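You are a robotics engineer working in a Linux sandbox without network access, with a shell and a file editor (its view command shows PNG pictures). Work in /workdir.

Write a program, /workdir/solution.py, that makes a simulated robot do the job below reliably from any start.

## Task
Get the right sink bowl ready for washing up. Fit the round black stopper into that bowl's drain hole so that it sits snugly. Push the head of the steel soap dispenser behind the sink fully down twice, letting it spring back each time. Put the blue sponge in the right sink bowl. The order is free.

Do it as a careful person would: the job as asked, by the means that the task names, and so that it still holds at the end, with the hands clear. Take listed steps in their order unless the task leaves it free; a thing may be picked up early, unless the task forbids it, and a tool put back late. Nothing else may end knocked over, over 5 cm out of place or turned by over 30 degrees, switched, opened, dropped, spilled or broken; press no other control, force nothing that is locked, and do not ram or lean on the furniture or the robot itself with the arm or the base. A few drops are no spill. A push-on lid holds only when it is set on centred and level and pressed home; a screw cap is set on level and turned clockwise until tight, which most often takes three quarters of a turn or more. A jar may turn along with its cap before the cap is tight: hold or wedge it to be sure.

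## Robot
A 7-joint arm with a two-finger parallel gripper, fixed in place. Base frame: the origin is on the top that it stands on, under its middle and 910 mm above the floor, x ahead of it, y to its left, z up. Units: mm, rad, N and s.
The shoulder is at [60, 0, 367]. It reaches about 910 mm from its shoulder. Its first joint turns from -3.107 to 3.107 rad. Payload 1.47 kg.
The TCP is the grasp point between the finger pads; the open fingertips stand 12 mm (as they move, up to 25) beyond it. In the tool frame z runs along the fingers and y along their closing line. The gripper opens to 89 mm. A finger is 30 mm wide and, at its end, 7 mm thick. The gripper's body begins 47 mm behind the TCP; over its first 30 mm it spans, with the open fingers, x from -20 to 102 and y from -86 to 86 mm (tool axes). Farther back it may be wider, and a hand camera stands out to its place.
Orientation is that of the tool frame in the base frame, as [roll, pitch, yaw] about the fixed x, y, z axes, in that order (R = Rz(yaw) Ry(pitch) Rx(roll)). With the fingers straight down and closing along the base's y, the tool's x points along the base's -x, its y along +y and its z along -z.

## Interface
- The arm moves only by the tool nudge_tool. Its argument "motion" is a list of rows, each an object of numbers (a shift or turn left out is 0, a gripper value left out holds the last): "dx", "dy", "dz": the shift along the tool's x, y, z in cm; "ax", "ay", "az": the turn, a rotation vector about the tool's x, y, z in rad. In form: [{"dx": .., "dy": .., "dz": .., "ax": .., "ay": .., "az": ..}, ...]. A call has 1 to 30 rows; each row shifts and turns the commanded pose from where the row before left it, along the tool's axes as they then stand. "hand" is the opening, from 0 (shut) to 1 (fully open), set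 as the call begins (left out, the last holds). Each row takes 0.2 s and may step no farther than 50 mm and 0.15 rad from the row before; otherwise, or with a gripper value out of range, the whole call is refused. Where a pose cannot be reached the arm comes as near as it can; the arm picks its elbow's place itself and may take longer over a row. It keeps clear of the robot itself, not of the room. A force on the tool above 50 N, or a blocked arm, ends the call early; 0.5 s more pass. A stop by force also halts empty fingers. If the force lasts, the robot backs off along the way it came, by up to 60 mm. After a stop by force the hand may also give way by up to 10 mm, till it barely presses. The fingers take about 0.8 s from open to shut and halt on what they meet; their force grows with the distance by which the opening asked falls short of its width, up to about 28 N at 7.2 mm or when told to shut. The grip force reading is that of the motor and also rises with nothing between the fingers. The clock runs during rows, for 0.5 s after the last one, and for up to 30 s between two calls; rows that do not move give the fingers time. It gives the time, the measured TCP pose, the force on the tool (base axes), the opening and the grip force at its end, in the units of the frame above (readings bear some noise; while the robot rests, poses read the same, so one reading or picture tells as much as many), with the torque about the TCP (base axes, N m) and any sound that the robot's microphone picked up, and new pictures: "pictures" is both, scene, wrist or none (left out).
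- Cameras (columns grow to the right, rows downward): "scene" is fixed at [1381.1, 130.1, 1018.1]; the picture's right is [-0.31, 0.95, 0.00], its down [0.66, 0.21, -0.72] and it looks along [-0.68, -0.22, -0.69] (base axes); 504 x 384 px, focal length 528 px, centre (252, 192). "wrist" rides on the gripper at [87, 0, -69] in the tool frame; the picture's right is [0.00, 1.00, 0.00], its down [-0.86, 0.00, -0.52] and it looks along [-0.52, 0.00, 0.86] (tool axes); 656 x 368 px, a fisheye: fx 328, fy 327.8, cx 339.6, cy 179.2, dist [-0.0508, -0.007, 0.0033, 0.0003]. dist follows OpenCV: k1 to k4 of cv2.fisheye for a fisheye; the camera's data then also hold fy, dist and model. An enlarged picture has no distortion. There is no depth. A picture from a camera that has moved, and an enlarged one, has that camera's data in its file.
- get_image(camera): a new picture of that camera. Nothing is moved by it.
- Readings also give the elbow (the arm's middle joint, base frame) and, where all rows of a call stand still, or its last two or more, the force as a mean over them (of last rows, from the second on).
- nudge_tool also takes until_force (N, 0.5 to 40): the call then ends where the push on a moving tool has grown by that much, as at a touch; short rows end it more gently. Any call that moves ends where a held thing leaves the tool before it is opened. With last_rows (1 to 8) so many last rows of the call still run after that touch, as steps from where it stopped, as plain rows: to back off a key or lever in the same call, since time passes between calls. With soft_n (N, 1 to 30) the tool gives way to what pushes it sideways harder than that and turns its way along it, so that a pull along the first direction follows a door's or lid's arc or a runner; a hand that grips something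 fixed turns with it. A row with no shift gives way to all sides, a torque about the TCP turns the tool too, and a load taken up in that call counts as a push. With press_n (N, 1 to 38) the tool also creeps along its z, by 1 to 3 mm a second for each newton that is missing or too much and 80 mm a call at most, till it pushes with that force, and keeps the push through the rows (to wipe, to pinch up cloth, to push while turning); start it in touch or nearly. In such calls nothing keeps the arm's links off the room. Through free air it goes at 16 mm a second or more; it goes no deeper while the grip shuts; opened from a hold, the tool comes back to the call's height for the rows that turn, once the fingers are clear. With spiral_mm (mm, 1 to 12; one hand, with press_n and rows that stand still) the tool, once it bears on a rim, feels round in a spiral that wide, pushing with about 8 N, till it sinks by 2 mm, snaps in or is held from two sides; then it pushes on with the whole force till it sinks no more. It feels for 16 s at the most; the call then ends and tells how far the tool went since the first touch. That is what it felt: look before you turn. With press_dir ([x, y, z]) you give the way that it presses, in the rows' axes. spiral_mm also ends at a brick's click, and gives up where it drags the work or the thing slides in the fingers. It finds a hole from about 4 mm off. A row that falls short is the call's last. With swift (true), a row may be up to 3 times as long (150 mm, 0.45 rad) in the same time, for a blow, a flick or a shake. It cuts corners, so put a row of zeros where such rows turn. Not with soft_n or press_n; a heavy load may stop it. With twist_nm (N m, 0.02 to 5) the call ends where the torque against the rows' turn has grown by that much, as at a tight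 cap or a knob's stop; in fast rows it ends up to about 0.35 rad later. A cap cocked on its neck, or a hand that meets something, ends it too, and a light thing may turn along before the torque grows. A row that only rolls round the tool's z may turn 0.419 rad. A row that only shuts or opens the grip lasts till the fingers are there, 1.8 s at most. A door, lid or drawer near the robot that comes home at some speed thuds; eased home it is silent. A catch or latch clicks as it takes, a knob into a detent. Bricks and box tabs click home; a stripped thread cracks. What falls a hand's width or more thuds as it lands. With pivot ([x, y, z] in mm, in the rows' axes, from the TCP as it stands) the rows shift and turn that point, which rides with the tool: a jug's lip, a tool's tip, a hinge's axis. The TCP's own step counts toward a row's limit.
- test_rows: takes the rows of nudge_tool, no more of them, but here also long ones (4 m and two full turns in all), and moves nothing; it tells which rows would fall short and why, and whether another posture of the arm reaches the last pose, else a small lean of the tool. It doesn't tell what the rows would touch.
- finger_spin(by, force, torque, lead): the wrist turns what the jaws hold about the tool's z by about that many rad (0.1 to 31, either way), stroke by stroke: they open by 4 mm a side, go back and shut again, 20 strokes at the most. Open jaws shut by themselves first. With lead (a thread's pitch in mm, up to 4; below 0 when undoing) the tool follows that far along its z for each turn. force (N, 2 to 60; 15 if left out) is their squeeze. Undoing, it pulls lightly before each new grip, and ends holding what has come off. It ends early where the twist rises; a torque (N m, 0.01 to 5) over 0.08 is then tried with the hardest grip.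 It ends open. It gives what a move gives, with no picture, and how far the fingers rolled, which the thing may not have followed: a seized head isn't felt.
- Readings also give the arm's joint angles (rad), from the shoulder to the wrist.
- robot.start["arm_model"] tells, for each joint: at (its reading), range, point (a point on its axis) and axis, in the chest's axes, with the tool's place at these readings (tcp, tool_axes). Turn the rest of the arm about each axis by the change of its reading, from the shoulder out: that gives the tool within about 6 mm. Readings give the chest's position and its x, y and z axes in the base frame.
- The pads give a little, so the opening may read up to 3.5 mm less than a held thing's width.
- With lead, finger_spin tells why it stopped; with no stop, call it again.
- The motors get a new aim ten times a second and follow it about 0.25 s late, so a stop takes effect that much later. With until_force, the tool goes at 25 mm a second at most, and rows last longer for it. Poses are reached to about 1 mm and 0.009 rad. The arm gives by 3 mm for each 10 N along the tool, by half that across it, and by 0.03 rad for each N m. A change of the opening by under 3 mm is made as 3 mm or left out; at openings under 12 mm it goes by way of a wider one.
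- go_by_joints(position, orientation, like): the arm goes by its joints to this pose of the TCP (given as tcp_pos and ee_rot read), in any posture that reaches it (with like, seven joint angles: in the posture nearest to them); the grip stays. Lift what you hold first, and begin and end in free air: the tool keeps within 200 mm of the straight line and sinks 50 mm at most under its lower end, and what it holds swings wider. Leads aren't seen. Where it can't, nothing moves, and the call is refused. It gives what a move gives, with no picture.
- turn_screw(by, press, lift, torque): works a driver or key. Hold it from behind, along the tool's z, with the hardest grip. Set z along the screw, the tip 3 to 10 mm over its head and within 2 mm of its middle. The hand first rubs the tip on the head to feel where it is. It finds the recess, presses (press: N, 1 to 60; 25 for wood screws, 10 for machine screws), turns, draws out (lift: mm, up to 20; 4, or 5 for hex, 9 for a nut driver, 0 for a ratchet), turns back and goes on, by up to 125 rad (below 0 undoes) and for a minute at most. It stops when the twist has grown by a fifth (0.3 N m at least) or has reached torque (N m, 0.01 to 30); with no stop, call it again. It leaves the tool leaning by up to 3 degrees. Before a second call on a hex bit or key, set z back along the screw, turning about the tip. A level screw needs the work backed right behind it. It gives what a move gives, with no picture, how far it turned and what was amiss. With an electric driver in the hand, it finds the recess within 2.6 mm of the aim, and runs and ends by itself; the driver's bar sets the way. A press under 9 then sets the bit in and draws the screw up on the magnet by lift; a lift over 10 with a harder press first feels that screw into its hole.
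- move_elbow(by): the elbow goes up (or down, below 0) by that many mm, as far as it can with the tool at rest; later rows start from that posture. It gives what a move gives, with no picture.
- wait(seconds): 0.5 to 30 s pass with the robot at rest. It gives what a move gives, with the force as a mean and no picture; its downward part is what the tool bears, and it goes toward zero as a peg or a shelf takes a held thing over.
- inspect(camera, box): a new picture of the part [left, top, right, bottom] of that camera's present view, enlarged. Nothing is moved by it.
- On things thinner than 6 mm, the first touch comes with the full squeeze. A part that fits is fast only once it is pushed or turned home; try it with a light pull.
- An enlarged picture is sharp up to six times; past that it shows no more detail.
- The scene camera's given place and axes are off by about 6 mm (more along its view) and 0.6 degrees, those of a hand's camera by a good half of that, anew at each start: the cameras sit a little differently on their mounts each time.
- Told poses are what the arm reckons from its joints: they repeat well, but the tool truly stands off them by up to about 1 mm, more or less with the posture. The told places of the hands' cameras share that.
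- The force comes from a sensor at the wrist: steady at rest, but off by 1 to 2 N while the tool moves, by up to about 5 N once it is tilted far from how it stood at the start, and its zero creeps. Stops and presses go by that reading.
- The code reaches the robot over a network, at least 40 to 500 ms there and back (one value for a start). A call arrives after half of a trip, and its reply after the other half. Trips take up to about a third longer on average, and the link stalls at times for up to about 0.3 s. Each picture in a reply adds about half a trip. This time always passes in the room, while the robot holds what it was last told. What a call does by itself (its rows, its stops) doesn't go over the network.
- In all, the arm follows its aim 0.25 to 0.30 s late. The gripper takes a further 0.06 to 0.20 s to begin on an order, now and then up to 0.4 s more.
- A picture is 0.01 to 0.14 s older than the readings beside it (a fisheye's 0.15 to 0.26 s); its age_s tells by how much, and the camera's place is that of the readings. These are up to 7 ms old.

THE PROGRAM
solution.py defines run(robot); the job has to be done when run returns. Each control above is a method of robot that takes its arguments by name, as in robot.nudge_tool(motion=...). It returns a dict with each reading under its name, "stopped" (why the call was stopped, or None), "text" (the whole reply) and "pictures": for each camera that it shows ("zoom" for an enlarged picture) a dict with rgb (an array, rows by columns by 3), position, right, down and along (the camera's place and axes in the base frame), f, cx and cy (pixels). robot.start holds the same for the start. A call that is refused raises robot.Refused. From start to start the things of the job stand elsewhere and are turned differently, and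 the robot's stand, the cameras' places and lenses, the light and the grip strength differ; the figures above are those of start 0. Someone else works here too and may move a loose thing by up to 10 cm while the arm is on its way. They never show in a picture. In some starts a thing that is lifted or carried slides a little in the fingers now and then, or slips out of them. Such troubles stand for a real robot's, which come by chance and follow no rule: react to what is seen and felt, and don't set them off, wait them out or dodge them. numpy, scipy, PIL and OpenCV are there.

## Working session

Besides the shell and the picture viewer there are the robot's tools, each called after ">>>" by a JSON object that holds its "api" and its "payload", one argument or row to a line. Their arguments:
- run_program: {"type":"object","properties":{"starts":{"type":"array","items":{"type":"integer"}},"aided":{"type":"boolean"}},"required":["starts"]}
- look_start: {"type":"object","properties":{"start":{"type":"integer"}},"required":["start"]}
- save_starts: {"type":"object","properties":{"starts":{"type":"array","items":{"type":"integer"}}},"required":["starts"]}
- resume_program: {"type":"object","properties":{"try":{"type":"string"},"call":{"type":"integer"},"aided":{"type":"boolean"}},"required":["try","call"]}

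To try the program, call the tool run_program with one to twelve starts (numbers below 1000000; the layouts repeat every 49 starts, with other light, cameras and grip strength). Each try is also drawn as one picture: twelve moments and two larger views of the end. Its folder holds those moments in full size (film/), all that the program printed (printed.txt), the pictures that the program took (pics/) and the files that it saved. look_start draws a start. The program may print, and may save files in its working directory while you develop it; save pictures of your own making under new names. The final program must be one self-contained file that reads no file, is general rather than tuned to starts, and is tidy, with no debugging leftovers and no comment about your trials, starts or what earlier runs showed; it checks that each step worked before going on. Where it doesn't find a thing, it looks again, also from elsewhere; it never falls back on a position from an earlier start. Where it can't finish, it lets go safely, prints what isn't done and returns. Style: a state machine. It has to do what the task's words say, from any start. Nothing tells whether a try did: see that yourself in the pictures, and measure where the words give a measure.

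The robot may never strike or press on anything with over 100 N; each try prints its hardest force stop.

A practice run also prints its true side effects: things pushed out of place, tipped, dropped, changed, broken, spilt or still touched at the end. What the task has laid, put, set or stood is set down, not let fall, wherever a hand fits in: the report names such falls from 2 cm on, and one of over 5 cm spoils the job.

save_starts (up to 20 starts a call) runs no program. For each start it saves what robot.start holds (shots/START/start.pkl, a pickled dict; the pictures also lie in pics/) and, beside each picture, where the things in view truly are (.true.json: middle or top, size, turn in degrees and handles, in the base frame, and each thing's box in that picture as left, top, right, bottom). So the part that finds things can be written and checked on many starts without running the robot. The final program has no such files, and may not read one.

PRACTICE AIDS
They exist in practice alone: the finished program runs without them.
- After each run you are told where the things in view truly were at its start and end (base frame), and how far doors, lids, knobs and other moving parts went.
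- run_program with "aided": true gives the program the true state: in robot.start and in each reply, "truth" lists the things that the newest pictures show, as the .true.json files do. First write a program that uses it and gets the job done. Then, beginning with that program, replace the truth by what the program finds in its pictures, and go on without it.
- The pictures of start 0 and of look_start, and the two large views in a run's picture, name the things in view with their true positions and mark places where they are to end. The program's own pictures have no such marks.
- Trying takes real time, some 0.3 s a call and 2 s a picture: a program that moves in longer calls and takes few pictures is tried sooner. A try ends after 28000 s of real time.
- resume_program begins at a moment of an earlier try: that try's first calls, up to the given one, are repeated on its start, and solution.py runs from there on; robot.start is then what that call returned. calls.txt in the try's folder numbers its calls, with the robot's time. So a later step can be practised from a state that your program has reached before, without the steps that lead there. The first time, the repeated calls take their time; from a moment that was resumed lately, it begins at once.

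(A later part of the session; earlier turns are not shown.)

View /tmp/m.png

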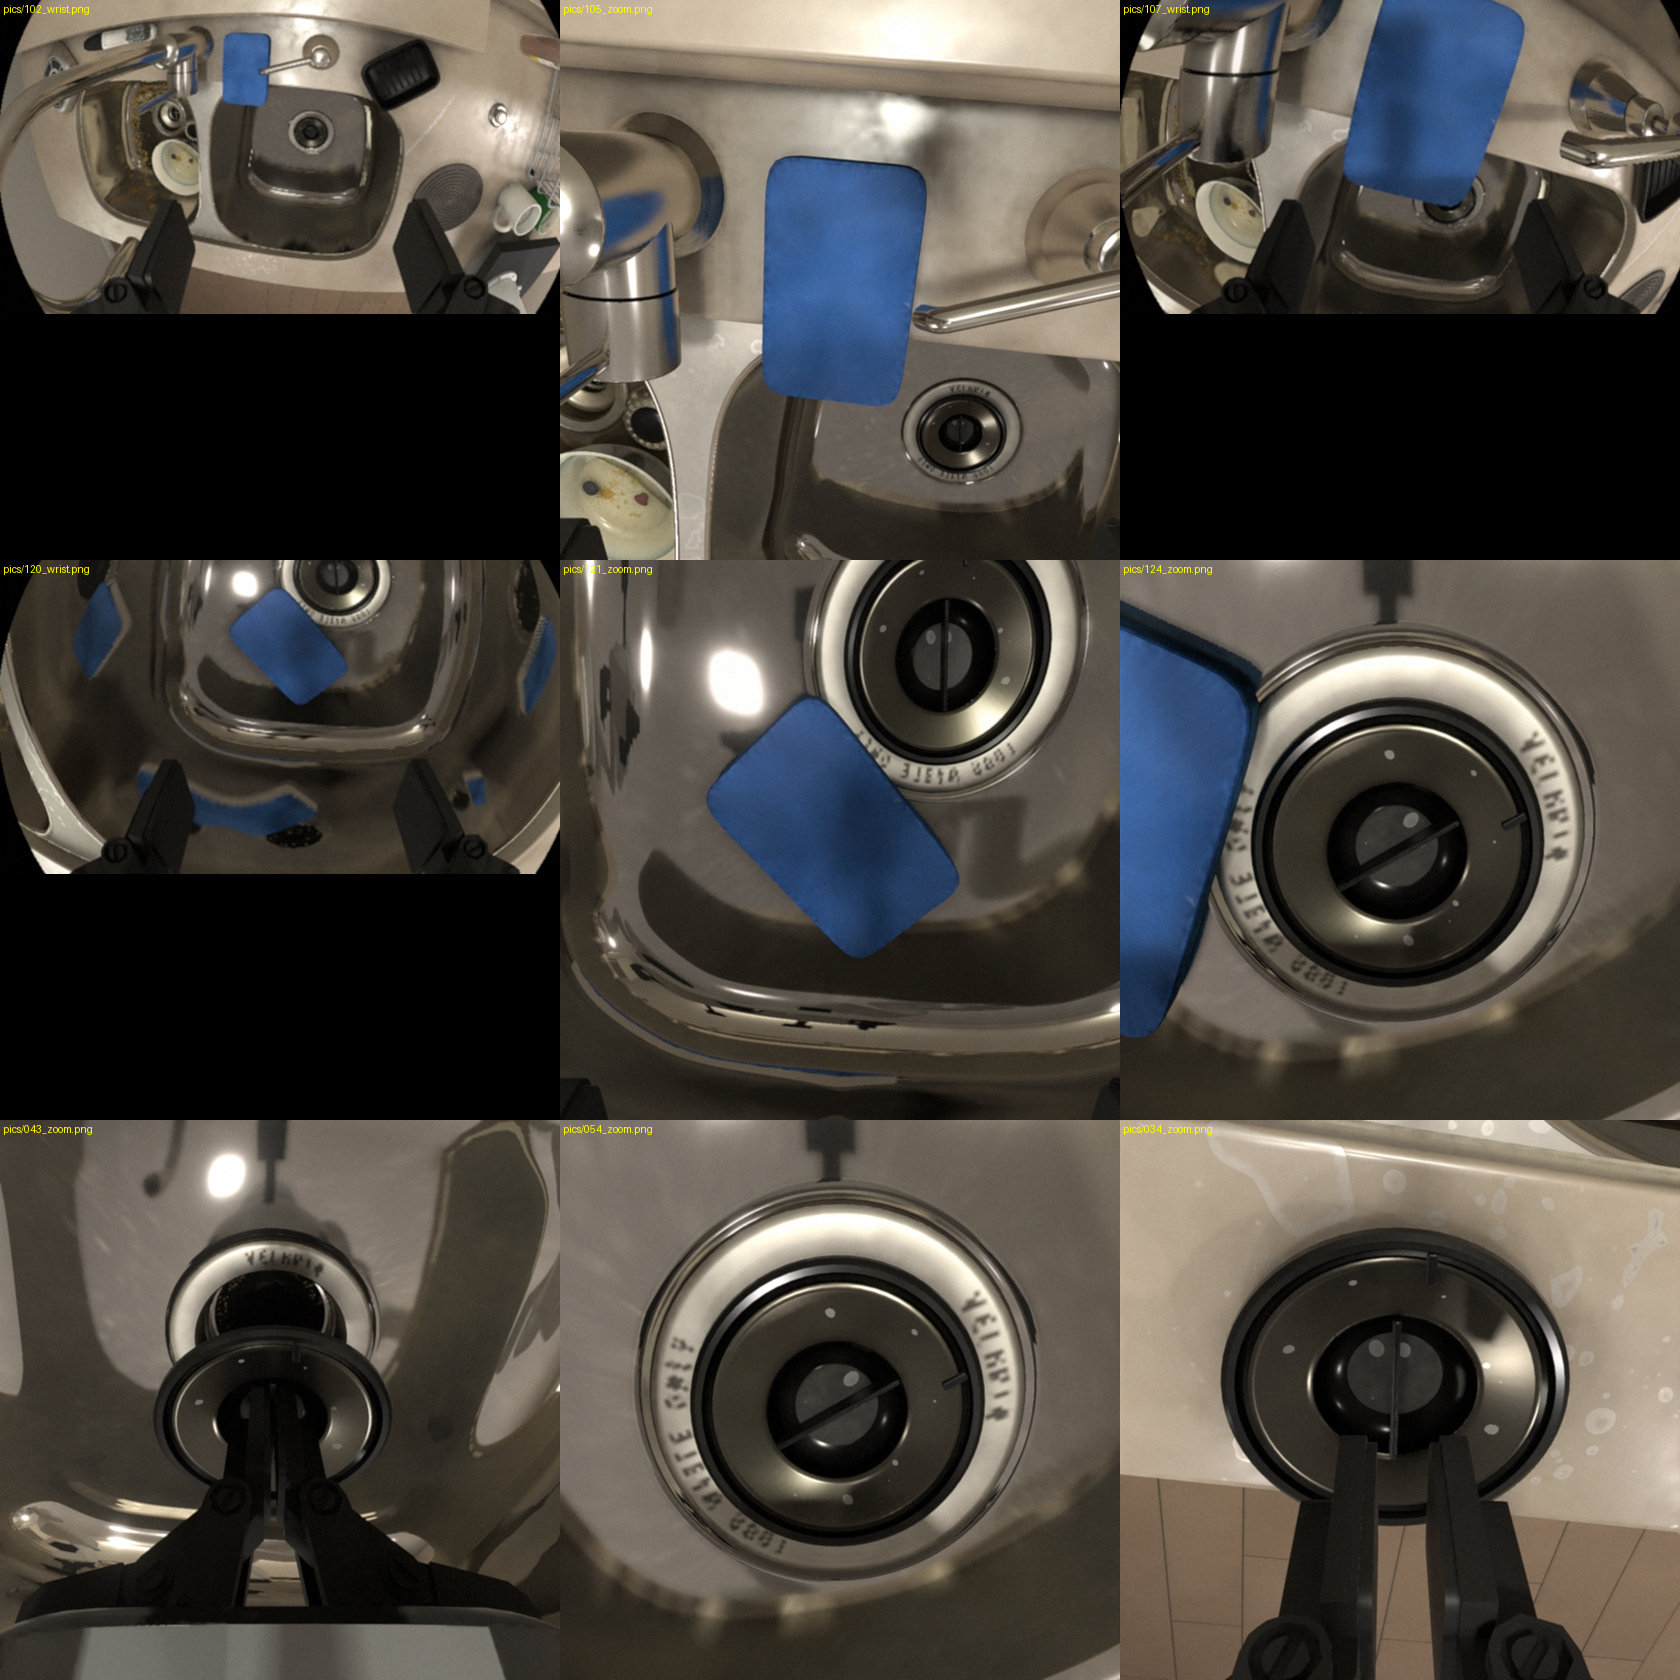

